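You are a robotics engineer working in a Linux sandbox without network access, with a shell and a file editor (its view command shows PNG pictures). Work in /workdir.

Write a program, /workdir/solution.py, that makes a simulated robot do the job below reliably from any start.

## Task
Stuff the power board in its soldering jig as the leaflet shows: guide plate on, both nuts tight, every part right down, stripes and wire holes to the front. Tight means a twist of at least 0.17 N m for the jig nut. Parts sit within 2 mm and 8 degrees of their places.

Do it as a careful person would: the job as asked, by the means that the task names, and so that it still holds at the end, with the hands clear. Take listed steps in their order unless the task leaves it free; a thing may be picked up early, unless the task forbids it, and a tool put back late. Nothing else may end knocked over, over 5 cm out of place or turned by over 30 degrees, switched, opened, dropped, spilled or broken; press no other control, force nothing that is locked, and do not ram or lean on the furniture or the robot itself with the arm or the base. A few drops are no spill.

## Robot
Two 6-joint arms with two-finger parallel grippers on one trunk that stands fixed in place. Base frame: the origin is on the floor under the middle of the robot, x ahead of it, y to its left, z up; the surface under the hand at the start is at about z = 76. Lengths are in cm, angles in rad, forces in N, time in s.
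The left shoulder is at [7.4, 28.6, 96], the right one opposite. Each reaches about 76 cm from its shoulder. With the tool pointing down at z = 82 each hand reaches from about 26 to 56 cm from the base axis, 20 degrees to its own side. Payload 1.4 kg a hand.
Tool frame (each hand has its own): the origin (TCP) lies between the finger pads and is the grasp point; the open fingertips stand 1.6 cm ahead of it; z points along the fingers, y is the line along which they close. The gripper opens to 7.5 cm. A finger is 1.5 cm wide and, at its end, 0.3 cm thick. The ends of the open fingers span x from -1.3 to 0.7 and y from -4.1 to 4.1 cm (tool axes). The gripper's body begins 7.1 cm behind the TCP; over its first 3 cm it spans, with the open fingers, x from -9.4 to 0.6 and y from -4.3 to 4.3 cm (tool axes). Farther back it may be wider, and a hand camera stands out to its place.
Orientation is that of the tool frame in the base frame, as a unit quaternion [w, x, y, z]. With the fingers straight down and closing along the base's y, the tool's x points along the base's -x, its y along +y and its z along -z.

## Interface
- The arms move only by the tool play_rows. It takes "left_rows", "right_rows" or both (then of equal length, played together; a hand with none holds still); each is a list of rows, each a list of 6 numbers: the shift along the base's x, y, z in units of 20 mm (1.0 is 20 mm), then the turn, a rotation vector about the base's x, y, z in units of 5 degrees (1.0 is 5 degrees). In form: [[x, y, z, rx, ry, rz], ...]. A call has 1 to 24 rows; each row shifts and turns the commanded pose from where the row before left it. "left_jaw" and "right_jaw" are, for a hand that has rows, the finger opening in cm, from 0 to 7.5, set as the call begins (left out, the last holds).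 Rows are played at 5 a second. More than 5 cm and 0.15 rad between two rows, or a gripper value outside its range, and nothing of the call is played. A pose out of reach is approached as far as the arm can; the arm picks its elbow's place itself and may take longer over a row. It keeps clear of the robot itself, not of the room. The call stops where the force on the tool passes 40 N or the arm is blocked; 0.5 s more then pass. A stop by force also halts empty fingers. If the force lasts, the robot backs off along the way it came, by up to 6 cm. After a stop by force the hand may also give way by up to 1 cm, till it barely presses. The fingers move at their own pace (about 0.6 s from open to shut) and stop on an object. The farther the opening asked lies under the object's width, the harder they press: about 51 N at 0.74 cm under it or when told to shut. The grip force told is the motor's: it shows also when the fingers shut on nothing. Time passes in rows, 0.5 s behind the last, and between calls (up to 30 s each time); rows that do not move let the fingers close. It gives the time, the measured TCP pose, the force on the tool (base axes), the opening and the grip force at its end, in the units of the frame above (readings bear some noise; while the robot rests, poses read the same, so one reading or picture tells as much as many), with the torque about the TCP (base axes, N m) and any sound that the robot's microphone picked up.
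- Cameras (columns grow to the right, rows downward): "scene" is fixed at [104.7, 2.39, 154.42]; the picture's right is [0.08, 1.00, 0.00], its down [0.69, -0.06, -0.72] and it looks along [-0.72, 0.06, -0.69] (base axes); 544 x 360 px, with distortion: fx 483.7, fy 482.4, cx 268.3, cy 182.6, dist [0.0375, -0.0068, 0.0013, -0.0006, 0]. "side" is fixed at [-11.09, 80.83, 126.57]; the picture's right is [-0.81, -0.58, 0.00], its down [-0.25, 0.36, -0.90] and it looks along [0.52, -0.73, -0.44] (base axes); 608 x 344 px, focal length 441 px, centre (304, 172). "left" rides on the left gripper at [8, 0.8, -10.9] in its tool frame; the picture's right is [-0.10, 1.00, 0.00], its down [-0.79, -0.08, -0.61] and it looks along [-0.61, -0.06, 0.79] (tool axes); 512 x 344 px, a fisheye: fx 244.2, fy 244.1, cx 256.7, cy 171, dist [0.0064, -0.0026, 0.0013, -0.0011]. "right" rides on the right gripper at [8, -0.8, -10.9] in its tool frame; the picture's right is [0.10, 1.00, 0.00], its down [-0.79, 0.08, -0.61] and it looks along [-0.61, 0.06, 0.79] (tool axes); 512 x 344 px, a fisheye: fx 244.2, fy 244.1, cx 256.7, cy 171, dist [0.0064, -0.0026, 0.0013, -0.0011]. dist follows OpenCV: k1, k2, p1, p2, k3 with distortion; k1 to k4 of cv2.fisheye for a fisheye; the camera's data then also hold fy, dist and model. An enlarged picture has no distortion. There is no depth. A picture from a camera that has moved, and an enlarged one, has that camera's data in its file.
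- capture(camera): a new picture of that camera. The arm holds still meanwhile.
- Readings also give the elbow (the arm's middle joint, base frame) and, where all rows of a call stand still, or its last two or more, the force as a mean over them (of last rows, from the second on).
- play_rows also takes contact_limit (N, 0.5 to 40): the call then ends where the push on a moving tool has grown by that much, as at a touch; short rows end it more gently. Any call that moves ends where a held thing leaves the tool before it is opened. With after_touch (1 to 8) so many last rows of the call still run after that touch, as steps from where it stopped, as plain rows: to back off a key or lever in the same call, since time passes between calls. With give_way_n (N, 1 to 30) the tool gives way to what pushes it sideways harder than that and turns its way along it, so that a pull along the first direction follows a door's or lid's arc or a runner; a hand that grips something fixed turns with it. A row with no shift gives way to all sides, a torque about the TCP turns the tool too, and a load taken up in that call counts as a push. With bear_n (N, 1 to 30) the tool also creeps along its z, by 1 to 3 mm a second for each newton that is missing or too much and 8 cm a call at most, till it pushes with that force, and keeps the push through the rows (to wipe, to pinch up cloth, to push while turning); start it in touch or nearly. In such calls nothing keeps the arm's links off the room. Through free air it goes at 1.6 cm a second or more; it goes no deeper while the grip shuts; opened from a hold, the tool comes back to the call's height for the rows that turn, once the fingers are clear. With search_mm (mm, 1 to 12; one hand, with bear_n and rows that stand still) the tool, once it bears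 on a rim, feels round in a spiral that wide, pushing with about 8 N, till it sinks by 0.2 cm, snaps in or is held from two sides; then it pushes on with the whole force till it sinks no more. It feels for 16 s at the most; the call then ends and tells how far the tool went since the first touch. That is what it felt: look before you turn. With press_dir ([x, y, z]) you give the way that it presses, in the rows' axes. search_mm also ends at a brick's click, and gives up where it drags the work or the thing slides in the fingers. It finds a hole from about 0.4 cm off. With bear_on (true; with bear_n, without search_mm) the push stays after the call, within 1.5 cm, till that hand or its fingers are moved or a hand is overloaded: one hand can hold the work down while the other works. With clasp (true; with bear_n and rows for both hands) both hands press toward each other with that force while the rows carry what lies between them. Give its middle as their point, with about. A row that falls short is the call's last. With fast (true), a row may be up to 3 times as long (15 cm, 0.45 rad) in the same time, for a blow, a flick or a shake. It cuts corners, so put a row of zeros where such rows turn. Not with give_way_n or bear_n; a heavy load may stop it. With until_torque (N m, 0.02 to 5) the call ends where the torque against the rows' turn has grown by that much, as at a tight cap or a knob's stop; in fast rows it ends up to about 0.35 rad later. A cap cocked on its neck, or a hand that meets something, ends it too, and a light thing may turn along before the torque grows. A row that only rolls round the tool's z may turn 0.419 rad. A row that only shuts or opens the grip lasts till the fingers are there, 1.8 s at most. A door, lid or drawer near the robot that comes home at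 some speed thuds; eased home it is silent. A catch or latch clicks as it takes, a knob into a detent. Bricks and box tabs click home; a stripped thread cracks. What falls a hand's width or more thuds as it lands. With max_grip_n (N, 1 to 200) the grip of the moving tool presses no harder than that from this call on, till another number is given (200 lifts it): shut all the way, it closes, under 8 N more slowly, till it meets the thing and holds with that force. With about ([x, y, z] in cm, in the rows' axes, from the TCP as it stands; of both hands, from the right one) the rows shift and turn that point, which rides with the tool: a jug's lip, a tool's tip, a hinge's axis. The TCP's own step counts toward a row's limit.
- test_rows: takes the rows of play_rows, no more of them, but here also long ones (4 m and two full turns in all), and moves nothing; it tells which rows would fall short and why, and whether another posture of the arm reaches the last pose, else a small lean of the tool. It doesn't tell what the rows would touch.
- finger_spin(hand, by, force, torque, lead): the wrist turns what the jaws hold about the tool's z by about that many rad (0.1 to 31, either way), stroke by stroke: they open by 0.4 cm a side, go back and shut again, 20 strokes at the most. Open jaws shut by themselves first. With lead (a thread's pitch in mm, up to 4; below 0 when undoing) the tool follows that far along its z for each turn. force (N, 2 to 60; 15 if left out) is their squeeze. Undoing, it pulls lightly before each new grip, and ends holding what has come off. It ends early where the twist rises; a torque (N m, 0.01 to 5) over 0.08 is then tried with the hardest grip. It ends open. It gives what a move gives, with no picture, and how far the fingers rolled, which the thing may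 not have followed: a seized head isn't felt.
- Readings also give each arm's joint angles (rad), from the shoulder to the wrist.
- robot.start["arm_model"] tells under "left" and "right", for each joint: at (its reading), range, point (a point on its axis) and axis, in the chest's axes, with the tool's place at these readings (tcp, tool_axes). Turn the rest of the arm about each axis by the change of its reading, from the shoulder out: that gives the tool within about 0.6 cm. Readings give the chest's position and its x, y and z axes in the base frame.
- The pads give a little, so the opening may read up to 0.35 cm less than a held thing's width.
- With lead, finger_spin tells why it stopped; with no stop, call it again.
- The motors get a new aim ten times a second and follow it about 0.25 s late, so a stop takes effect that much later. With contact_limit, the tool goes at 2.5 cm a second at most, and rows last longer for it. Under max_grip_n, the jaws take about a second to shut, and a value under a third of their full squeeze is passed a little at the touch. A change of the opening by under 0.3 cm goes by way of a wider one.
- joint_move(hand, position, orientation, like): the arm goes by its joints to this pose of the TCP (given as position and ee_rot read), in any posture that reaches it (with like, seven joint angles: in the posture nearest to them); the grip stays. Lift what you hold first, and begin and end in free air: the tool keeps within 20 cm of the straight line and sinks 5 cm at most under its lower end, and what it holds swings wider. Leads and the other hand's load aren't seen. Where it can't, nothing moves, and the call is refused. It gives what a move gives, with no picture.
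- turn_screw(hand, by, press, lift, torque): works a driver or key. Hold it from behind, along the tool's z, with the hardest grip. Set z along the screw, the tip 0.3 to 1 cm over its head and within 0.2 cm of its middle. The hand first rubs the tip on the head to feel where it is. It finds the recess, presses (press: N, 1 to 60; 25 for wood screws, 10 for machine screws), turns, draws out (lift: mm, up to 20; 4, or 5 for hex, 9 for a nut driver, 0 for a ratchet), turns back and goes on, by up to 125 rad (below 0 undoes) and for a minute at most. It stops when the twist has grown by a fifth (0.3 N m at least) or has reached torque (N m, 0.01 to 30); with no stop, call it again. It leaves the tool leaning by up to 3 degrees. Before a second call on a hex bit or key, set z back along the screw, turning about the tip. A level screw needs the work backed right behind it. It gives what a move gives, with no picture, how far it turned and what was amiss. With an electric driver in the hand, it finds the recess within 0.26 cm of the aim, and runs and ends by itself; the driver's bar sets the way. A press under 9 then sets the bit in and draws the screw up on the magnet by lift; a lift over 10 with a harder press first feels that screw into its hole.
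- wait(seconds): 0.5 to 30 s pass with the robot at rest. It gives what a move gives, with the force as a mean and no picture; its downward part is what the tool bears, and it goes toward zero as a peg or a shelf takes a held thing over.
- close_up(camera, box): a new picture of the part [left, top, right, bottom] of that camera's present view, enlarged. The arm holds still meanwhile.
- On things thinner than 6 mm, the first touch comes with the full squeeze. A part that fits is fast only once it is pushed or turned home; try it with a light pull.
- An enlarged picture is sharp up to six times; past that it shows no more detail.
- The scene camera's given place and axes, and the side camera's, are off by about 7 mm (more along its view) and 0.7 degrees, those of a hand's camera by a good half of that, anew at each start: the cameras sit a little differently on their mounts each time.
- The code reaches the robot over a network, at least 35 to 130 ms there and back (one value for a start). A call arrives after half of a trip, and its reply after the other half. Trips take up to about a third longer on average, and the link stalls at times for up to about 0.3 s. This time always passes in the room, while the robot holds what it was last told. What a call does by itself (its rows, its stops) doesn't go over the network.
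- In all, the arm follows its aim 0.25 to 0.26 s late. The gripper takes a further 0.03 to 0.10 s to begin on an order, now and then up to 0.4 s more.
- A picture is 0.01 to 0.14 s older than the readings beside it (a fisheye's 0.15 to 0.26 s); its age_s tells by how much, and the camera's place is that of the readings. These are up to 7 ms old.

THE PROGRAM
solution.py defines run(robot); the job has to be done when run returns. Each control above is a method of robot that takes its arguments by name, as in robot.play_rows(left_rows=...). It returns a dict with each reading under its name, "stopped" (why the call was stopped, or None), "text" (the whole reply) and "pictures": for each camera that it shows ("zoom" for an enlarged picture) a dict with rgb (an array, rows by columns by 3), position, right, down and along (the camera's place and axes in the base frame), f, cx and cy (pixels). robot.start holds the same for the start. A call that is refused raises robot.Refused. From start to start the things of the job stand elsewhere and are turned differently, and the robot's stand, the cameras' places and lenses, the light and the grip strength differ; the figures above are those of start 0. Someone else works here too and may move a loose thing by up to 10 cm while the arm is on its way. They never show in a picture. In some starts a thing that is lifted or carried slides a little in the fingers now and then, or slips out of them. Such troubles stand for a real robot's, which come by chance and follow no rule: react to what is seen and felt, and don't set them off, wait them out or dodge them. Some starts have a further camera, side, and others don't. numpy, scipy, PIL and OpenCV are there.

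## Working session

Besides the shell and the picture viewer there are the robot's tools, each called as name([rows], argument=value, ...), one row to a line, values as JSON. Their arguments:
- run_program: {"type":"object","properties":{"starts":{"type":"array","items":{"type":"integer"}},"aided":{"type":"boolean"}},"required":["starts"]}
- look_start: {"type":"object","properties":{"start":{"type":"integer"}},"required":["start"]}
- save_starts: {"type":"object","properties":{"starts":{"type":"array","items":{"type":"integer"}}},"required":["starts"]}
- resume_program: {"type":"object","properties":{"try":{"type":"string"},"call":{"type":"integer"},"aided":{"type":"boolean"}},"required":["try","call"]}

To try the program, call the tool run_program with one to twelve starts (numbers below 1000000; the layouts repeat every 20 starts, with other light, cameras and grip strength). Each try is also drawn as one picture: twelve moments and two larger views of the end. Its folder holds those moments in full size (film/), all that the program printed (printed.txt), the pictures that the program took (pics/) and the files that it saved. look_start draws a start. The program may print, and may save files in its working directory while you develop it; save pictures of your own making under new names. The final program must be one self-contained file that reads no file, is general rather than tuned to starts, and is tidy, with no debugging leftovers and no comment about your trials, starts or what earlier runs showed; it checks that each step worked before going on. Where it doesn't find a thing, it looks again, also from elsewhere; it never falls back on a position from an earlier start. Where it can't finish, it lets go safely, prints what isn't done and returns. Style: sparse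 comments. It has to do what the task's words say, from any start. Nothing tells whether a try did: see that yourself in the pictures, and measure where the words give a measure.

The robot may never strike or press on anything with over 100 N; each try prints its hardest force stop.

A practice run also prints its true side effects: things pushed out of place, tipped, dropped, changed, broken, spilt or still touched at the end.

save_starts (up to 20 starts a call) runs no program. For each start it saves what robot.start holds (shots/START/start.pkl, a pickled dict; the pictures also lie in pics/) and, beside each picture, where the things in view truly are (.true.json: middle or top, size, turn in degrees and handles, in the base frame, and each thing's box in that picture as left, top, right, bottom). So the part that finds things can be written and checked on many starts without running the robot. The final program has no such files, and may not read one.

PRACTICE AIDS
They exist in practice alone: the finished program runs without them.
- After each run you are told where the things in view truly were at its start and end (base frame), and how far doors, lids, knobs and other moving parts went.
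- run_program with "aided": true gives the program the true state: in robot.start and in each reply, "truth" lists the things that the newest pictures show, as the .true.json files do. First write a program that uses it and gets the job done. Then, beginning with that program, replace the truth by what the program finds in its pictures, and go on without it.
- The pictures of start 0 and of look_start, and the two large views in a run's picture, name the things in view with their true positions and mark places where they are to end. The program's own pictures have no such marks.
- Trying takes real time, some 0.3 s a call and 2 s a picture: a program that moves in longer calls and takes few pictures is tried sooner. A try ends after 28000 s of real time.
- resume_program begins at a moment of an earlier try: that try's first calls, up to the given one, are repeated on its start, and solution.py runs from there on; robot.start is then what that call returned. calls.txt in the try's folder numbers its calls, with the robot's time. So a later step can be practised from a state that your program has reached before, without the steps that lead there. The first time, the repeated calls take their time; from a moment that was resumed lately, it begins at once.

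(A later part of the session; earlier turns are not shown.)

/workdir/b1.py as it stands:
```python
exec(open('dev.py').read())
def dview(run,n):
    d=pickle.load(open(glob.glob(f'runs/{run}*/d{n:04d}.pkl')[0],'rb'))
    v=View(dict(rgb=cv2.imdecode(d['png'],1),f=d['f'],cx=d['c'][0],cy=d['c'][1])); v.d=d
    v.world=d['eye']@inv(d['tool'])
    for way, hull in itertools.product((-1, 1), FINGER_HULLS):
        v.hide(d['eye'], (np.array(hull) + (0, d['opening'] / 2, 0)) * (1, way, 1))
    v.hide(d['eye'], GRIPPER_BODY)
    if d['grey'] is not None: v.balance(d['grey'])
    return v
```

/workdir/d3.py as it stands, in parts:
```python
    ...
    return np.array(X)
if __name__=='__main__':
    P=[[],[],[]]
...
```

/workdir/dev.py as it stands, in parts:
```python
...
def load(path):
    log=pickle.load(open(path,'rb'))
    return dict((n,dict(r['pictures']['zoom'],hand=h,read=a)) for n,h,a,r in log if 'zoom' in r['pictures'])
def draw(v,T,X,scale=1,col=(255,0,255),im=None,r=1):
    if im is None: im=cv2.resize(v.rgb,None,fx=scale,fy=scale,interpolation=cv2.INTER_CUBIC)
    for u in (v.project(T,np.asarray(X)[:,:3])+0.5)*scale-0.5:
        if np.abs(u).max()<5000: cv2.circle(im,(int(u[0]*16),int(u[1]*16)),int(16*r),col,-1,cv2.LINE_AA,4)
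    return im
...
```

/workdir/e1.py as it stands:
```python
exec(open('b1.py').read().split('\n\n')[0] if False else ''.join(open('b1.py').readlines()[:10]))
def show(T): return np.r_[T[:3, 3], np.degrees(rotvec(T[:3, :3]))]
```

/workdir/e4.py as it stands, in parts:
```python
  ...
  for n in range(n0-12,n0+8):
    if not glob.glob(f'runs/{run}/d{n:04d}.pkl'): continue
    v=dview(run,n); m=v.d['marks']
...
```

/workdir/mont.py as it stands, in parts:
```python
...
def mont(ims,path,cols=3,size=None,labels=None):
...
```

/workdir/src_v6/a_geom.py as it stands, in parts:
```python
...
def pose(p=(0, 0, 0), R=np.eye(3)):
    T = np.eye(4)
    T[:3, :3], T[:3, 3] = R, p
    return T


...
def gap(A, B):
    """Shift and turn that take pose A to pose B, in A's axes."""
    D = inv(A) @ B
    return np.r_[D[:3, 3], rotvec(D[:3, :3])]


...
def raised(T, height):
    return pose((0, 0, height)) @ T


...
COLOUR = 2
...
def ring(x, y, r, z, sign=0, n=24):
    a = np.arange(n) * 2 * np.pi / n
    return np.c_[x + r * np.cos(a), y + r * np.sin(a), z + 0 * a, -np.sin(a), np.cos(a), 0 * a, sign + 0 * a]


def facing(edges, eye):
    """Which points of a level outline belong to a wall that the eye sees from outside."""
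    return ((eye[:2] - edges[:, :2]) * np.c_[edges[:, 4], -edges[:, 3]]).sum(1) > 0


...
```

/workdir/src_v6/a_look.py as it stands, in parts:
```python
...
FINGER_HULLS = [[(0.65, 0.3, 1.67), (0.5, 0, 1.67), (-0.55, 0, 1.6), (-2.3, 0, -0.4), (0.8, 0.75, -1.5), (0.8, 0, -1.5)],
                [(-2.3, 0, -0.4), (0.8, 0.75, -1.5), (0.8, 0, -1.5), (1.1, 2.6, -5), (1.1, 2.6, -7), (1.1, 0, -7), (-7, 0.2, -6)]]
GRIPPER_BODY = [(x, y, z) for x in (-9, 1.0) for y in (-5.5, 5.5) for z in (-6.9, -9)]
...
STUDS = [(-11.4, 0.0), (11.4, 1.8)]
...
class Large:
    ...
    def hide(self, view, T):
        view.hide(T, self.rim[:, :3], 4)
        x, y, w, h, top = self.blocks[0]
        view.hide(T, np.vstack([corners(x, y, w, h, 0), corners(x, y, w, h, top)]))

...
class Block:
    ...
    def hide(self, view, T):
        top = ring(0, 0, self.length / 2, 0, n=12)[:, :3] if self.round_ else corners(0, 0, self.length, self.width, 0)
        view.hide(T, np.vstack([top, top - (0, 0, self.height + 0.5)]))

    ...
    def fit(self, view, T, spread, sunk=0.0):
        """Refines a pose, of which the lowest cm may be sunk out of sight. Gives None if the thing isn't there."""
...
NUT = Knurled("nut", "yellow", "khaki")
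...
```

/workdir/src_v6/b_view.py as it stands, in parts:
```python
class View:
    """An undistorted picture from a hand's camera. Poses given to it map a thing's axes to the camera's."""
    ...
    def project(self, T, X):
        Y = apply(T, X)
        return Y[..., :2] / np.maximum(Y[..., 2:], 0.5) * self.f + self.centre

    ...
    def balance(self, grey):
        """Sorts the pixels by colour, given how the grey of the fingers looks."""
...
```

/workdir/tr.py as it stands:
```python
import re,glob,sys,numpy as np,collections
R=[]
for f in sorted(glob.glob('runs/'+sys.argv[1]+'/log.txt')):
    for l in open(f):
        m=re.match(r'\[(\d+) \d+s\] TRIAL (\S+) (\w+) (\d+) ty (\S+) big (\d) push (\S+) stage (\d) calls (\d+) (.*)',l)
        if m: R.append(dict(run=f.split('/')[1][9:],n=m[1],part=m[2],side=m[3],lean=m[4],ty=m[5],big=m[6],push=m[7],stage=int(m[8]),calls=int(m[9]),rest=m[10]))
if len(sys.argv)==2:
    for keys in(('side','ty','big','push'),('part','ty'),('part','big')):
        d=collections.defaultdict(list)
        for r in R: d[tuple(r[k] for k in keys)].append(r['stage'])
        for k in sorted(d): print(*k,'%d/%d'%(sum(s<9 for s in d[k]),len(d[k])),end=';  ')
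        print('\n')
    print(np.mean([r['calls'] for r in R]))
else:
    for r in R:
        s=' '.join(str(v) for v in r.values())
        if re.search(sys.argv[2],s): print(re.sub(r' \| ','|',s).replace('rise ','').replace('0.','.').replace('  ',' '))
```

View /workdir/v/a.png

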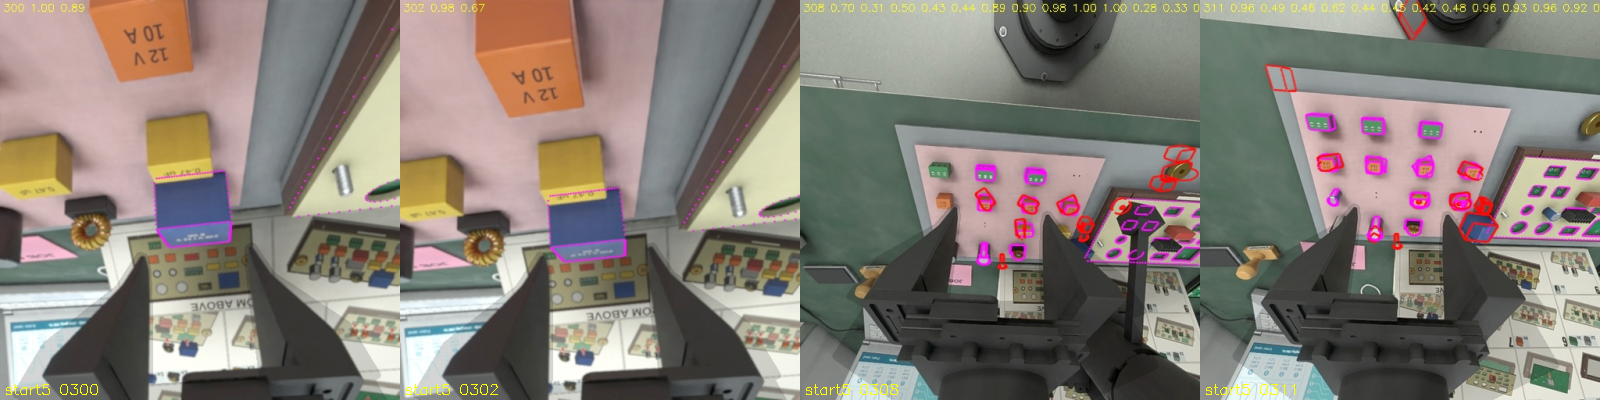

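```bash
cd /workdir && awk '/^\[(40[0-9]|4[1-6][0-9]) /' runs/025_start10/log.txt | grep -v -E "held_off|settle" | cut -c1-215 | head -75; python tr.py '025_*' 'left' | awk '{k=$3" "$5" ty"$6" big"$7; n[k]++; if($9==0) ok[k]++} END{for(k in n) print k, ok[k]+0"/"n[k]}' | sort | awk '{printf "%s; ", $0} END{print ""}'
```

```text
[400 619s] grip ((3.3,), 3.3, 0.0)
[401 620s] go ('left', array([45.37, 17.22, 83.63]), 'miss', array([ 0.04, -0.02, -0.  ,  0.01,  0.05,  0.  ]))
[402 620s] observe left [-0.09  0.01 -0.07  0.01  0.15  0.02] 196
[402 620s] film ca left 33 990909090 [ 0.06 -0.04  0.08 -0.29]
[402 620s] take_stock 0
[403 625s] go ('left', array([ 45.44, -15.78,  82.64]), 'miss', array([ 0.08,  0.  ,  0.23,  0.05, -0.29,  0.27]))
[404 625s] sight_small ('film capacitor', array([25.07,  0.47,  0.31,  0.  ,  0.  ,  0.78]))
[405 626s] go ('left', array([ 45.27, -15.91,  81.44]), 'miss', array([-0.11, -0.19, -0.12, -0.1 ,  0.22, -0.32]))
[406 626s] sight_small ('film capacitor', array([24.97,  0.48,  0.12,  0.  ,  0.  ,  1.3 ]))
[407 628s] go ('left', array([ 45.27, -15.82,  79.74]), 'miss', array([-0.17, -0.  , -0.36,  0.39,  0.28, -0.4 ]))
[410 632s] grip ((0,), 2.49, 55.1)
[411 634s] go ('left', array([ 45.21, -15.74,  86.15]), 'miss', array([ 0.05, -0.08,  1.25, -0.8 , -0.5 , -0.  ]))
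[412 634s] load film capacitor [-0.06  0.01  0.29 -5.95 -1.2   0.03] 0.96 52
[413 637s] go ('left', array([45.41, 13.42, 86.15]), 'miss', array([-0.17, -0.21, -0.68,  0.49,  0.52, -0.47]))
[414 637s] load film capacitor [ 0.03  0.13 -0.02 -0.07 -0.    0.01] 1.00 51
[414 637s] observe left [-0.06  0.03 -0.15  0.14  0.27 -0.05] 182
[415 640s] go ('left', array([45.38, 13.39, 82.49]), 'miss', array([ 0.17, -0.11,  0.5 , -0.44, -0.9 ,  0.16]))
[418 642s] load film capacitor [-0.    0.11 -0.   -0.03  0.01  0.01] 0.69 37
[418 642s] observe left [ 0.02  0.01 -0.02  0.06  0.07 -0.03] 171
[418 642s] hover [0.05 0.23 1.61] [-0.07 -0.02  1.73  6.32 -3.1  -0.15] F [-1.2  1.3  2.8]
[419 644s] dipped [0.2  0.23 0.44] [ 0.08 -0.01  0.56  5.97 -3.33 -0.36] F [-3.2  2.1  4.2]
[420 646s] pushed [-0.16 -0.2   0.13] [-0.25 -0.39  0.22  4.72 -2.21 -0.29] F [ 3.  -2.9  3.1]
[421 648s] righted [-0.21 -0.33  0.03] [-0.2  -0.31  0.01 -0.43  0.35  0.14] F [ 1.4 -1.1 -4.4]
[422 650s] seated [-0.04 -0.2  -0.26] [-0.04 -0.19 -0.26 -0.18 -0.05  0.16] F [-3.8  3.4  8.8]
[422 650s] TRIAL film_ca left 48 ty -1 big 0 push 3 stage 0 calls 10 rise 0.13 yaw 0.2 | ho  0.05  0.23  1.61 | di  0.20  0.23  0.44 | pu -0.16 -0.20  0.13 | ri -0.21 -0.33  0.03 | se -0.04 -0.20 -0.26
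[423 652s] go ('left', array([45.21, 13.38, 82.86]), 'miss', array([-0.03,  0.07, -0.32,  0.19,  0.09,  0.12]))
[424 652s] load film capacitor [-0.04 -0.13 -0.    0.01  0.1  -0.03] 0.94 49
[424 652s] observe left [ 0.13 -0.05  0.12 -0.14 -0.2   0.04] 189
[425 654s] go ('left', array([45.88, 13.36, 82.73]), 'miss', array([ 0.14,  0.13,  0.16, -0.27,  0.17,  0.03]))
[427 655s] load film capacitor [ 0.02  0.03  0.   -0.    0.03  0.01] 0.84 43
[427 655s] observe left [-0.06 -0.09 -0.05 -0.08  0.11 -0.08] 190
[427 655s] hover [ 0.08 -0.09  1.25] [-0.03  0.15  1.37 -6.2  -2.83  0.04] F [ 0.9 -2.  -4.1]
[428 657s] dipped [0.24 0.12 0.55] [ 0.12  0.36  0.67 -6.08 -3.06  0.02] F [-1.   0.9  3.6]
[429 660s] pushed [-0.38  0.31  0.56] [-0.43  0.54  0.64 -5.51 -1.46  0.75] F [-0.8 -1.8  0.7]
[430 662s] righted [-0.35  0.34  0.62] [-0.33  0.33  0.6   1.03  0.2   0.9 ] F [ 0.2 -0.6  6.8]
[431 664s] seated [-0.34  0.28  0.42] [-0.33  0.27  0.41  0.91  0.03  0.98] F [-6.2  1.7 15.1]
[432 666s] wiggled [-0.02  0.22  0.43] [-0.01  0.18  0.42  1.42 -0.    0.69] F [-2.2  0.7 13.8]
[433 670s] xshaken [0.08 0.14 0.34] [ 0.08  0.1   0.33  1.06 -0.14  0.23] F [-1.1  0.1  6.7]
[433 670s] TRIAL film_ca left 48 ty 1 big 0 push 3 stage 9 calls 9 rise 0.13 yaw 0.2 | ho  0.08  0.09  1.25 | di  0.24 -0.12  0.55 | pu -0.38 -0.31  0.56 | ri -0.35 -0.34  0.62 | se -0.34 -0.28  0.42 | wi -0.02 -0.2
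[434 672s] go ('left', array([45.6 , 13.24, 82.83]), 'miss', array([-0.24, -0.02,  0.02, -0.  ,  0.24, -0.08]))
[435 672s] load film capacitor [-0.    0.04  0.   -0.    0.11 -0.03] 0.96 50
[435 672s] observe left [-0.01  0.   -0.01  0.11  0.06 -0.09] 170
[436 674s] go ('left', array([45.16, 13.45, 82.46]), 'miss', array([ 0.14, -0.14,  0.41, -0.4 , -0.53, -0.3 ]))
[438 674s] load film capacitor [ 0.02  0.14 -0.    0.06  0.04  0.02] 0.70 37
[441 677s] load film capacitor [ 0.02 -0.05  0.   -0.07 -0.01 -0.  ] 0.65 34
[441 677s] hover [0.11 0.08 1.57] [-0.09 -0.34  1.74 10.38 -4.92 -0.06] F [-1.5  0.6  3.3]
[442 680s] dipped [0.2  0.24 0.31] [-0.   -0.19  0.49 10.82 -5.19 -0.04] F [-1.8  1.6  4.9]
[443 682s] pushed [-0.05 -0.05  0.1 ] [-0.22 -0.45  0.25  9.85 -4.11 -0.26] F [ 1.4 -1.4  1.3]
[444 684s] righted [-0.17 -0.23  0.07] [-0.17 -0.21  0.06 -0.61  0.03 -0.05] F [ 1.9 -1.9 -4.4]
[445 686s] seated [-0.08 -0.21 -0.26] [-0.09 -0.19 -0.26 -0.69 -0.19 -0.07] F [-2.3  0.9  8.8]
[445 686s] TRIAL film_ca left 48 ty -1 big 1 push 2 stage 0 calls 10 rise 0.22 yaw -0.1 | ho  0.11  0.08  1.57 | di  0.20  0.24  0.31 | pu -0.05 -0.05  0.10 | ri -0.17 -0.23  0.07 | se -0.08 -0.21 -0.26
[446 688s] go ('left', array([45.18, 13.45, 82.87]), 'miss', array([ 0.09,  0.05, -0.08,  0.3 ,  0.06,  0.25]))
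[447 688s] load film capacitor [-0.03 -0.11 -0.    0.1   0.14 -0.02] 1.00 53
[447 688s] observe left [ 0.03 -0.05 -0.   -0.05  0.01  0.02] 197
[448 690s] go ('left', array([46.  , 13.48, 82.88]), 'miss', array([-0.07, -0.01,  0.26, -0.3 ,  0.01,  0.23]))
[450 691s] load film capacitor [ 0.01 -0.09  0.   -0.02  0.1  -0.02] 1.00 51
[450 691s] observe left [-0.04 -0.08  0.03 -0.13  0.    0.01] 199
[452 692s] load film capacitor [0.01 0.   0.   0.02 0.02 0.01] 0.96 49
[452 692s] observe left [ 0.05 -0.01  0.04 -0.02 -0.1   0.05] 192
[452 692s] hover [0.05 0.14 1.68] [-0.15  0.53  1.85 -9.65 -5.08  0.45] F [-3.8  1.1  3.5]
[453 695s] dipped [ 0.03 -0.19  0.52] [ -0.16   0.26   0.7  -11.    -4.95   0.6 ] F [-4.5  2.4  4.5]
[454 697s] pushed [-0.13 -0.16  0.51] [ -0.31   0.29   0.67 -10.9   -4.49   0.74] F [-1.9 -0.1  2. ]
[455 699s] righted [-0.13 -0.16  0.1 ] [-0.15 -0.13  0.12 -0.68 -0.6   0.21] F [ 0.7 -0.9  3.1]
[456 701s] seated [-0.16 -0.22 -0.18] [-0.18 -0.19 -0.16 -0.83 -0.56  0.25] F [-3.3  1.5  9.6]
[456 701s] TRIAL film_ca left 48 ty 1 big 1 push 2 stage 0 calls 9 rise 0.22 yaw 0.2 | ho  0.05 -0.14  1.68 | di  0.03  0.19  0.52 | pu -0.13  0.16  0.51 | ri -0.13  0.16  0.10 | se -0.16  0.22 -0.18
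[457 703s] go ('left', array([45.38, 13.52, 82.87]), 'miss', array([-0.06,  0.03, -0.09,  0.18,  0.32,  0.  ]))
[458 703s] load film capacitor [-0.01  0.04 -0.   -0.02  0.07 -0.01] 0.98 50
[458 703s] observe left [-0.05 -0.09 -0.06  0.09  0.09 -0.14] 188
[459 705s] go ('left', array([45.22, 13.45, 82.47]), 'miss', array([ 0.2 , -0.21,  0.26, -0.47, -0.64, -0.22]))
[461 706s] load film capacitor [  0.     0.52   0.25 -24.95   0.85   0.04] 0.73 33
[461 706s] TROUBLE a pose is out of the left arm's reach
[462 710s] go ('left', array([ 44.92, -15.88,  86.15]), 'miss', array([ 0.08, -0.11, -0.31,  0.12,  0.59,  0.31]))
[463 712s] go ('left', array([ 44.92, -15.88,  79.35]), 'miss', array([ 0.17,  0.26, -4.05, -5.38,  1.46,  0.14]))
[464 714s] CALL play_rows {} ['stops so far: 2, the hardest at 40 N', 'stopped in row 5 (left hand): the force on the tool passed its limit at 40 N (the readings are from after the stop); the commanded pose is now t
[465 715s] go ('left', array([ 44.76, -16.28,  83.83]), 'miss', array([ 0.  , -0.01, -0.  , -0.11, -0.  ,  0.02]))
film_ca 33 ty-1 big0 3/6; film_ca 33 ty-1 big1 9/13; film_ca 33 ty1 big0 2/5; film_ca 33 ty1 big1 6/13; film_ca 48 ty-1 big0 1/1; film_ca 48 ty-1 big1 1/1; film_ca 48 ty1 big0 0/1; film_ca 48 ty1 big1 1/1; relay 39 ty-1 big0 3/4; relay 39 ty-1 big1 11/12; relay 39 ty1 big0 5/5; relay 39 ty1 big1 10/12; three-w 30 ty-1 big0 2/2; three-w 30 ty-1 big1 6/6; three-w 30 ty1 big0 1/2; three-w 30 ty1 big1 6/6; three-w 33 ty-1 big0 2/2; three-w 33 ty-1 big1 6/6; three-w 33 ty1 big0 2/2; three-w 33 ty1 big1 6/6; transfo 39 ty-1 big0 1/1; transfo 39 ty-1 big1 3/3; transfo 39 ty1 big0 1/1; transfo 39 ty1 big1 2/3; transfo 42 ty-1 big0 2/2; transfo 42 ty-1 big1 6/6; transfo 42 ty1 big0 1/2; transfo 42 ty1 big1 5/6; two-way 12 ty-1 big0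 3/5; two-way 12 ty-1 big1 9/13; two-way 12 ty1 big0 3/4; two-way 12 ty1 big1 9/14; 
```

```bash
cd /workdir && awk '/^\[(5[0-9]|6[0-6]) /' runs/025_start3/log.txt | cut -c1-170; echo; awk '/^\[(4[6-9]|5[0-6]) /' runs/025_start0/log.txt | cut -c1-170
```

```text
[51 79s] go ('left', array([38., 18., 94.]), 'miss', array([-0.43, -0.02, -0.13,  0.2 ,  0.23, -0.46]))
[53 82s] go ('left', array([44., 26., 94.]), 'miss', array([-0.02,  0.11, -0.26, -0.08, -0.21, -0.  ]))
[55 87s] go ('left', array([46.67, 42.93, 84.87]), 'miss', array([ 0.46, -0.  ,  0.04,  0.11, -0.54,  0.19]))
[56 87s] observe left [ 0.01 -0.03  0.   -0.09 -0.04  0.  ] 456
[56 87s] sight_large ('guide plate', array([-35.78,  -1.56,  -1.34,   0.  ,   0.  ,  89.5 ]))
[57 89s] go ('left', array([46.53, 43.03, 82.07]), 'miss', array([-0.09, -0.01, -0.01,  0.09, -0.23,  0.08]))
[58 89s] observe left [-0.01 -0.02 -0.03 -0.06  0.04 -0.  ] 372
[58 89s] sight_large ('guide plate', array([-35.73,  -1.54,  -1.32,   0.  ,   0.  ,  89.55]))
[59 92s] go ('left', array([46.54, 42.99, 79.89]), 'miss', array([-0.06, -0.02, -0.12, -0.05,  0.21,  0.01]))
[59 92s] settle (True, 0, array([-0.06, -0.02, -0.12, -0.05,  0.21,  0.01]))
[60 93s] grip ((0,), 2.96, 52.0)
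[61 95s] go ('left', array([46.54, 43.02, 86.11]), 'miss', array([ 0.28,  0.05,  0.64,  0.12, -0.65, -0.17]))
[62 99s] go ('left', array([44.15,  9.28, 86.11]), 'miss', array([ 0.04,  0.07,  0.16,  0.5 , -0.77,  0.52]))
[63 99s] load guide plate [ 0.07 -0.18 -0.47 -4.64 -0.14  0.14] 0.93 386
[63 99s] observe left [ 0.   -0.1   0.02 -0.1  -0.08 -0.07] 99
[64 101s] go ('left', array([44.34,  9.21, 84.97]), 'miss', array([ 0.14, -0.39,  0.11,  0.58, -0.66, -0.43]))

[46 74s] observe left [ 0.05 -0.08  0.02 -0.23 -0.17  0.01] 424
[46 74s] sight_large ('guide plate', array([-35.95,  -1.18,  -1.27,   0.  ,   0.  ,  89.56]))
[47 76s] go ('left', array([43.77, 43.92, 82.69]), 'miss', array([ 0.15,  0.19,  0.22,  0.14, -0.14,  0.34]))
[48 76s] observe left [ 0.02 -0.06 -0.02 -0.17 -0.04 -0.  ] 374
[48 76s] sight_large ('guide plate', array([-35.97,  -1.15,  -1.33,   0.  ,   0.  ,  89.63]))
[49 78s] go ('left', array([43.8 , 43.93, 80.43]), 'miss', array([-0.04,  0.04, -0.22, -0.04,  0.11, -0.22]))
[50 79s] settle (True, 1, array([ 0.05,  0.07,  0.15,  0.09, -0.28, -0.22]))
[51 81s] grip ((0,), 2.94, 50.9)
[52 83s] go ('left', array([43.78, 43.88, 86.66]), 'miss', array([ 0.01, -0.09,  0.32, -0.02, -0.29,  0.12]))
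[53 86s] go ('left', array([44.32, 10.01, 86.66]), 'miss', array([ 0.37,  0.37,  0.25,  0.28, -0.54,  0.01]))
[54 86s] load guide plate [-0.06 -0.12 -0.27 -3.43  0.22  0.12] 0.95 390
[54 86s] observe left [-0.01 -0.17  0.03 -0.14 -0.1  -0.13] 98
[55 88s] go ('left', array([44.55,  9.85, 85.09]), 'miss', array([ 0.08, -0.04, -0.08, -0.21, -0.5 ,  0.27]))
```

```bash
cd /workdir && cat > f1.py <<'E'
exec(open('e1.py').read())
import re
V=[]
for run in sorted(glob.glob('runs/02[45]_start*')):
    L=open(run+'/log.txt').read()
    for m in re.finditer(r"\[(\d+) \d+s\] sight_small \('nut', array\(\[(.*?)\]",L):
        n=int(m[1]); x=np.array(m[2].split(','),float)
        if abs(abs(x[0])-4)>0.6 or abs(x[1]+10.6)>0.9: continue
        if run.endswith('start4') and n>275 and '025' in run: continue
        v=dview(run[5:]+'/../'+run[5:],n) if 0 else None
        d=pickle.load(open(f'{run}/d{n:04d}.pkl','rb'))
        v=View(dict(rgb=cv2.imdecode(d['png'],1),f=d['f'],cx=d['c'][0],cy=d['c'][1])); v.d=d; v.world=d['world']
        for way, hull in itertools.product((-1, 1), FINGER_HULLS): v.hide(d['eye'], (np.array(hull) + (0, d['opening'] / 2, 0)) * (1, way, 1))
        v.balance(d['grey']); v.name=run[5:]+':%d'%n; v.true=d['plate']@pose((np.sign(x[0])*4,-10.6,-1.48)); v.anch=('[%d '%n) in ''.join(l for l in L.split('\n') if 'observe' in l)
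        V.append(v)
def test(edges,h,show=False):
    N=copy.copy(NUT); N.edges=edges; R=[]
    for v in V:
        T=N.fit(v,v.world@v.true@pose((0.1,-0.1,0)),(0.5,0.5,h,0.002,0.002,0.002))
        R.append(np.full(3,np.nan) if T is None else gap(v.true,inv(v.world)@T)[:3])
        if show: print(v.name,v.d['side'],v.anch,R[-1],v.points)
    R=np.array(R); print('fail',np.isnan(R[:,0]).sum(),'mean',np.nanmean(R,0),'sd',np.nanstd(R,0),'max',np.nanmax(abs(R),0))
def m1(eye,sign=0,foot=True,r=1.246,z=-0.86,near=False):
    top, f = ring(0, 0, 1.228, -0.05, n=48), ring(0, 0, r, z, sign, n=48)
    return np.vstack([top if near else top[~facing(top, eye)], ring(0, 0, 0.316, 0, 1)]+[f[facing(f, eye)]]*foot)
if __name__=='__main__':
    print(len(V)); test(NUT.edges,0.4,True)
    for h in (0.4,0.1,0.04):
        print(h)
        test(NUT.edges,h); test(lambda e:m1(e,-COLOUR),h); test(lambda e:m1(e,foot=False,near=True),h); test(lambda e:m1(e,near=True),h); test(lambda e:m1(e,-COLOUR,near=True),h)
    ims=[]
    for v in V[::max(1,len(V)//12)][:12]:
        u=v.project(v.world@v.true,(0,0,-0.3)).astype(int); im=draw(v,v.world@v.true,m1(inv(v.world@v.true)[:3,3]),3,r=1)
        x,y=np.clip(u*3-150,0,None); c=cv2.resize(im[y:y+300,x:x+300],(300,300)); cv2.putText(c,v.name[4:],(2,12),0,.4,(255,255,0)); ims.append(c)
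    mont(ims,'v/a.png',4)
E
python f1.py
```

```text
44
024_start12:79 left True [ 0.06  -0.072  0.022] 69
024_start12:81 left True [ 0.043 -0.096  0.036] 72
024_start12:281 right True [ 0.057 -0.132  0.086] 66
024_start12:283 right True [ 0.051 -0.09   0.043] 64
024_start12:296 right True [-0.018 -0.159  0.082] 66
024_start12:298 right True [-0.006 -0.186  0.101] 66
024_start12:311 right True [ 0.084 -0.28   0.066] 66
024_start12:313 right True [ 0.096 -0.336  0.107] 65
024_start15:88 left True [ 0.082 -0.016 -0.039] 71
024_start15:90 left True [ 0.069 -0.089  0.017] 70
024_start15:283 right True [ 0.081 -0.056  0.034] 68
024_start15:285 right True [ 0.086 -0.335  0.263] 52
024_start3:119 left True [ 0.06  -0.078  0.029] 69
024_start3:121 left True [ 0.054 -0.099  0.049] 70
024_start3:322 right True [ 0.05  -0.084  0.021] 71
024_start3:324 right True [ 0.037 -0.1    0.056] 68
024_start4:82 left True [ 0.039  0.05  -0.031] 69
024_start4:84 left True [ 0.028 -0.001  0.019] 71
024_start4:209 right True [ 0.02  -0.032  0.05 ] 67
024_start4:211 right True [ 0.064 -0.866  0.668] 53
024_start4:222 right True [ 0.061 -0.055  0.068] 67
024_start4:224 right True [ 0.055 -0.004  0.021] 70
025_start12:117 left True [0.074 0.004 0.   ] 70
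025_start12:119 left True [ 0.064 -0.065  0.047] 71
025_start12:239 right True [ 0.062 -0.06   0.074] 71
025_start12:241 right True [ 0.053 -0.049  0.061] 72
025_start15:89 left True [ 0.07   0.007 -0.027] 70
025_start15:91 left True [ 0.056 -0.041  0.022] 71
025_start15:261 right True [ 0.101 -0.065  0.056] 69
025_start15:263 right True [ 0.1   -0.014  0.032] 72
025_start3:106 left True [ 0.078 -0.04   0.028] 70
025_start3:108 left True [ 0.078 -0.066  0.022] 71
025_start3:206 right True [ 0.067  0.012 -0.014] 72
025_start3:208 right True [ 0.056 -0.028  0.032] 72
025_start4:107 left True [ 0.047  0.045 -0.013] 70
025_start4:109 left True [0.041 0.008 0.013] 71
025_start4:205 right True [0.044 0.01  0.014] 71
025_start4:207 right True [ 0.037 -0.016  0.036] 72
025_start4:218 right True [ 0.034 -0.097  0.654] 53
025_start4:220 right True [-0.012  0.731  0.059] 65
025_start4:233 right True [0.022 0.063 0.537] 51
025_start4:235 right True [-0.035  0.797  0.017] 71
025_start4:247 right True [-0.047  0.229  0.516] 51
025_start4:249 right True [-0.053 -0.003  0.641] 47
fail 0 mean [ 0.047 -0.04   0.104] sd [0.036 0.233 0.186] max [0.101 0.866 0.668]
0.4
fail 0 mean [ 0.047 -0.04   0.104] sd [0.036 0.233 0.186] max [0.101 0.866 0.668]
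fail 0 mean [0.038 0.014 0.064] sd [0.041 0.272 0.044] max [0.107 0.787 0.16 ]
fail 0 mean [ 0.036  0.114 -0.012] sd [0.044 0.314 0.078] max [0.106 0.977 0.226]
fail 0 mean [0.044 0.079 0.013] sd [0.044 0.306 0.027] max [0.099 0.927 0.079]
fail 0 mean [0.039 0.034 0.046] sd [0.042 0.28  0.041] max [0.102 0.823 0.134]
0.1
fail 0 mean [0.042 0.067 0.024] sd [0.043 0.304 0.02 ] max [0.101 0.912 0.063]
fail 0 mean [0.036 0.035 0.045] sd [0.042 0.282 0.031] max [0.103 0.82  0.098]
fail 0 mean [ 0.038  0.105 -0.006] sd [0.044 0.31  0.037] max [0.106 0.964 0.118]
fail 0 mean [0.044 0.083 0.009] sd [0.044 0.306 0.018] max [0.1   0.936 0.051]
fail 0 mean [0.038 0.051 0.031] sd [0.043 0.288 0.028] max [0.102 0.851 0.077]
0.04
fail 0 mean [0.041 0.081 0.009] sd [0.043 0.306 0.007] max [0.1   0.937 0.024]
fail 0 mean [0.034 0.065 0.016] sd [0.043 0.297 0.011] max [0.107 0.89  0.037]
fail 0 mean [ 0.039  0.098 -0.002] sd [0.045 0.31  0.009] max [0.106 0.97  0.026]
fail 0 mean [0.044 0.088 0.004] sd [0.044 0.308 0.007] max [0.101 0.948 0.018]
fail 0 mean [0.037 0.072 0.011] sd [0.044 0.3   0.01 ] max [0.108 0.906 0.028]
```

View /workdir/v/a.png

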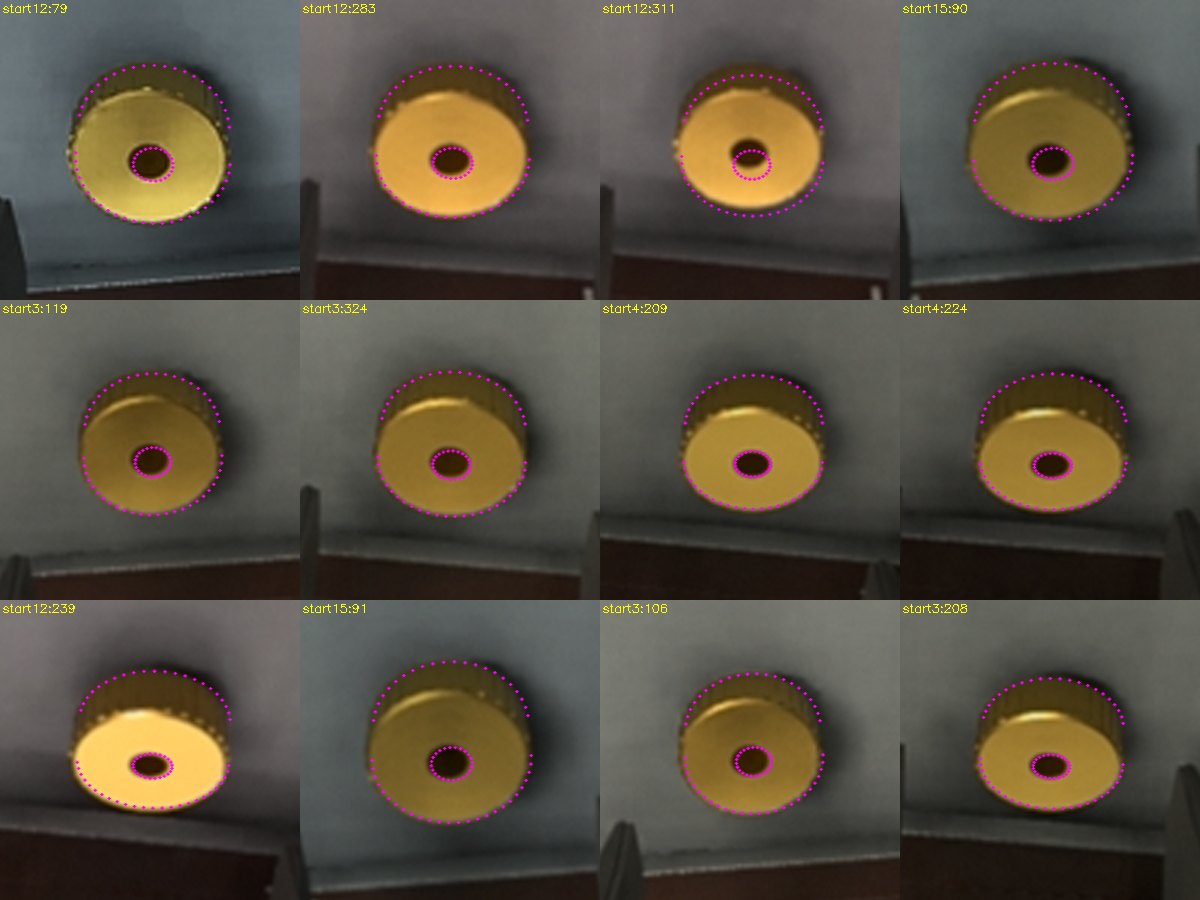

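```bash
cd /workdir && cat >> e1.py <<'E'
def rview(run,n):
    d=pickle.load(open(f'runs/{run}/d{n:04d}.pkl','rb'))
    v=View(dict(rgb=cv2.imdecode(d['png'],1),f=d['f'],cx=d['c'][0],cy=d['c'][1])); v.d=d; v.world=d['world']
    for way, hull in itertools.product((-1, 1), FINGER_HULLS): v.hide(d['eye'], (np.array(hull) + (0, d['opening'] / 2, 0)) * (1, way, 1))
    v.hide(d['eye'], GRIPPER_BODY)
    v.balance(d['grey']); v.name=run[4:]+':%d'%n
    return v
E
cat > f2.py <<'E'
exec(open('e1.py').read())
import re
def m1(eye):
    top, f = ring(0, 0, 1.228, -0.05, n=48), ring(0, 0, 1.246, -0.86, n=48)
    return np.vstack([top, ring(0, 0, 0.316, 0, 1),f[facing(f, eye)]])
N=copy.copy(NUT); N.edges=m1; ims=[]
for run in ('025_start3','025_start15','025_start4'):
    L=open('runs/'+run+'/log.txt').read(); out=[]
    for m in re.finditer(r"\[(\d+) \d+s\] nut \[(.*?)\]",L):
        v=rview(run,int(m[1])); h=float(m[2].split()[2]); ax=v.d['plate']@pose((*STUDS[v.d['side']=='right'],0))
        T=N.fit(v,v.world@raised(ax,h+0.04),(0.03,0.03,0.3,0.002,0.002,0.002))
        out.append('%.2f>%s'%(h,'None' if T is None else '%.2f'%gap(ax,inv(v.world)@T)[2]))
        if len(out) in(1,10,14,25) and T is not None:
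            u=v.project(T,(0,0,-0.3)).astype(int); im=draw(v,T,m1(inv(T)[:3,3]),3,r=1)
            x,y=np.clip(u*3-150,0,None); c=cv2.resize(im[y:y+300,x:x+300],(300,300)); cv2.putText(c,v.name,(2,12),0,.4,(255,255,0)); ims.append(c)
    print(run,' '.join(out))
mont(ims,'v/a.png',5)
E
python f2.py
```

```text
025_start3 1.94>1.95 1.87>1.88 1.81>1.81 1.76>1.76 1.70>1.70 1.64>1.64 1.57>1.57 1.51>1.52 1.45>1.45 1.39>1.39 1.36>1.37 1.91>1.91 1.89>1.89 1.84>1.85 1.84>1.84 1.85>1.85 1.80>1.81 1.78>1.78 1.73>1.73 1.70>1.70 1.65>1.65 1.61>1.61 1.56>1.56 1.57>1.57 1.52>1.52 1.48>1.48 1.44>1.44 1.43>1.44 1.37>1.37 1.39>1.39 1.36>1.36
025_start15 1.93>1.93 1.87>1.87 1.81>1.81 1.74>1.74 1.69>1.69 1.62>1.62 1.57>1.56 1.49>1.49 1.43>1.43 1.36>1.37 1.35>1.35 1.35>1.35 1.35>1.36 1.34>1.35 1.36>1.35 1.35>1.35 1.36>1.36 1.35>1.35 1.36>1.35 1.35>1.35 1.37>1.37 1.93>1.93 1.90>1.90 1.88>1.88 1.83>1.83 1.80>1.80 1.77>1.77 1.73>1.73 1.73>1.73 1.70>1.70 1.65>1.66 1.61>1.61 1.61>1.61 1.58>1.58 1.54>1.55 1.52>1.51 1.48>1.48 1.45>1.44 1.42>1.42 1.37>1.37 1.38>1.38 1.37>1.37 1.37>1.37 1.37>1.37 1.37>1.37 1.37>1.37 1.38>1.38 1.37>1.38
025_start4 1.97>1.97 1.91>1.91 1.85>1.85 1.78>1.79 1.72>1.72 1.65>1.65 1.60>1.60 1.53>1.54 1.47>1.47 1.42>1.42 1.37>1.37
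```

View /workdir/v/a.png

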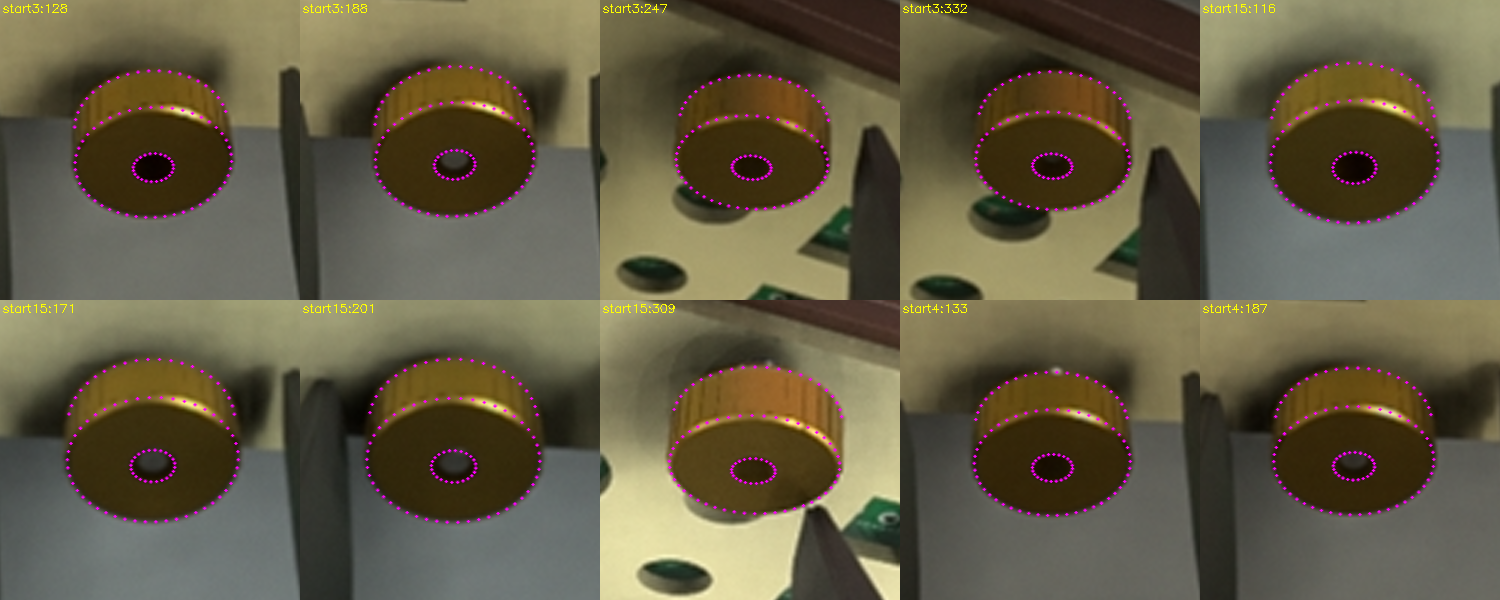

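```bash
cd /workdir && cat > f3.py <<'E'
import pickle,re,numpy as np
for run in ('025_start3','025_start15','025_start12','025_start4'):
    L=open('runs/'+run+'/log.txt').read(); M={m[0]:m for m in pickle.load(open('runs/%s/moves.pkl'%run,'rb'))}
    out=[]
    for m in re.finditer(r"\[(\d+) \d+s\] (firm )?stroke (\S+) (\S+) (\S+) (\S+)(.*)",L):
        mv=M[int(m[1])]; tau=np.array(mv[9][3:6]); 
        if float(m[5])<8: continue
        out.append('%s%s%s %.2f(%.2f)'%(mv[1][0],'F' if m[2] else '','S' if 'stopped' in m[7] else '',-tau@mv[8][:3,2],tau[2]))
    print(run,' | '.join(out))
E
python f3.py; grep -E "nut (down|turned|pulled)" runs/025_start*/log.txt | cut -c10-140
```

```text
025_start3 l 0.08(0.08) | l 0.12(0.11) | l 0.12(0.12) | l 0.09(0.09) | l 0.05(0.06) | l 0.09(0.08) | l 0.05(0.08) | l 0.06(0.07) | lF 0.04(0.08) | lFS -0.11(-0.12) | lFS -0.19(-0.17) | r 0.11(0.12) | r 0.05(0.08) | r 0.19(0.16) | r 0.15(0.10) | r 0.19(0.13) | r 0.11(0.08) | r 0.19(0.14) | r 0.12(0.14) | r 0.10(0.10) | r 0.08(0.10) | r 0.10(0.09) | r 0.05(0.09) | rFS -0.26(-0.19) | rF -0.03(0.11) | rFS -0.10(-0.19) | rFS -0.18(-0.10)
025_start15 l 0.08(0.09) | l 0.10(0.09) | l 0.09(0.11) | l 0.02(0.09) | l 0.03(0.06) | l 0.09(0.12) | l 0.13(0.12) | l 0.09(0.09) | lF 0.04(0.10) | lFS -0.15(-0.14) | lF 0.64(0.69) | lF 0.65(0.69) | lF 0.86(0.95) | lF 0.92(0.97) | lFS -0.20(-0.23) | lFS -0.06(-0.03) | lFS -0.04(-0.02) | lFS -0.11(-0.19) | r 0.26(0.19) | r 0.16(0.11) | r 0.10(0.09) | r 0.10(0.05) | r 0.18(0.13) | r 0.17(0.15) | r 0.15(0.09) | r 0.11(0.10) | r 0.15(0.13) | r 0.15(0.12) | r 0.15(0.13) | r 0.23(0.15) | r 0.34(0.17) | rF 0.29(0.15) | rF 0.43(0.19) | rF 0.63(0.48) | rFS -0.29(-0.26) | rF 0.58(0.70) | rF 0.52(0.60) | rF 0.37(0.42) | rF 0.35(0.46) | rFS -0.28(-0.28) | rFS -0.05(-0.04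)
025_start12 l 0.07(0.07) | l 0.07(0.08) | l 0.09(0.10) | l 0.07(0.09) | l 0.03(0.08) | l 0.02(0.07) | l 0.06(0.10) | l 0.06(0.07) | lF 0.00(0.09) | lFS -0.14(-0.13) | lFS -0.32(-0.30) | r 0.24(0.15) | r 0.14(0.13) | r 0.19(0.13) | r 0.15(0.14) | r 0.11(0.14) | r 0.21(0.17) | r 0.21(0.13) | r 0.19(0.13) | r 0.16(0.13) | r 0.11(0.10) | r 0.07(0.07) | r 0.14(0.12) | r 0.15(0.12) | rF 0.16(0.13) | rF 0.18(0.14) | rFS -0.37(-0.22) | rFS -0.09(-0.24) | rFS 0.02(0.05) | rFS -0.09(-0.24) | rFS -0.16(-0.07)
025_start4 l 0.12(0.11) | l 0.08(0.10) | l 0.07(0.10) | l 0.13(0.14) | l 0.07(0.09) | l 0.11(0.10) | l 0.11(0.10) | l 0.13(0.12) | lF 0.15(0.15) | lFS -0.00(0.02) | lFS -0.23(-0.23)
start12/log.txt:[137 219s] nut down [ 0.06  0.14  2.65  0.3  -0.05 -0.76]
start12/log.txt:[138 224s] nut turned [-0.21  0.15  2.62  0.85 -0.9   0.14]
start12/log.txt:[139 226s] nut pulled [-0.81 -0.08  3.07  0.18  0.81 -0.39]
start12/log.txt:[149 244s] nut down [-0.27  0.65  2.28  1.76  0.53 -0.02]
start12/log.txt:[150 250s] nut turned [-0.78  0.22  2.16  2.72 -0.39  0.1 ]
start12/log.txt:[151 251s] nut pulled [-1.   -0.2   3.1   1.27  0.61 -0.11]
start12/log.txt:[161 270s] nut down [ 0.04  0.11  2.11  0.54  0.09 -0.28]
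start12/log.txt:[162 275s] nut turned [ 0.13  0.03  1.87 -0.02 -0.62 -0.12]
start12/log.txt:[163 277s] nut pulled [ 0.03  0.01  1.99 -0.07 -0.35 -0.52]
start12/log.txt:[255 461s] nut down [-0.05  0.13  2.03 -0.5  -0.31 -0.38]
start12/log.txt:[256 467s] nut turned [ 0.02  0.19  1.87 -0.33 -0.7  -0.26]
start12/log.txt:[257 469s] nut pulled [-0.03  0.26  2.02  0.21 -0.44 -0.56]
start15/log.txt:[110 176s] nut down [ 0.01  0.04  1.99 -0.13  0.   -0.75]
start15/log.txt:[111 181s] nut turned [ 0.1   0.12  1.94  0.4  -1.21  0.01]
start15/log.txt:[112 183s] nut pulled [ 0.07  0.12  1.94  0.41 -1.13 -0.44]
start15/log.txt:[279 537s] nut down [-0.01  0.08  1.95 -0.65  0.16 -0.7 ]
start15/log.txt:[280 543s] nut turned [-0.14  0.13  1.87 -0.87 -1.18 -0.04]
start15/log.txt:[281 544s] nut pulled [-0.24  0.16  2.06 -0.38 -1.04 -1.15]
start3/log.txt:[122 191s] nut down [ 0.02 -0.12  1.96 -0.91  0.06 -0.72]
start3/log.txt:[123 196s] nut turned [ 0.24  0.18  1.83 -0.02 -1.38 -0.12]
start3/log.txt:[124 198s] nut pulled [ 0.09  0.1   2.   -0.08 -1.09 -0.29]
start3/log.txt:[225 385s] nut down [-0.03  0.14  1.88 -0.23 -0.   -0.48]
start3/log.txt:[226 391s] nut turned [-0.    0.23  1.82 -0.24 -1.77  0.12]
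start3/log.txt:[227 392s] nut pulled [-0.13  0.26  2.09  0.34 -1.99 -0.58]
start4/log.txt:[127 195s] nut down [ 0.01  0.38  2.65  0.85 -0.08 -0.34]
start4/log.txt:[128 200s] nut turned [ 0.01  0.05  1.91  0.46 -0.98  0.34]
start4/log.txt:[129 202s] nut pulled [-0.06  0.03  1.97  0.42 -0.79  0.06]
```

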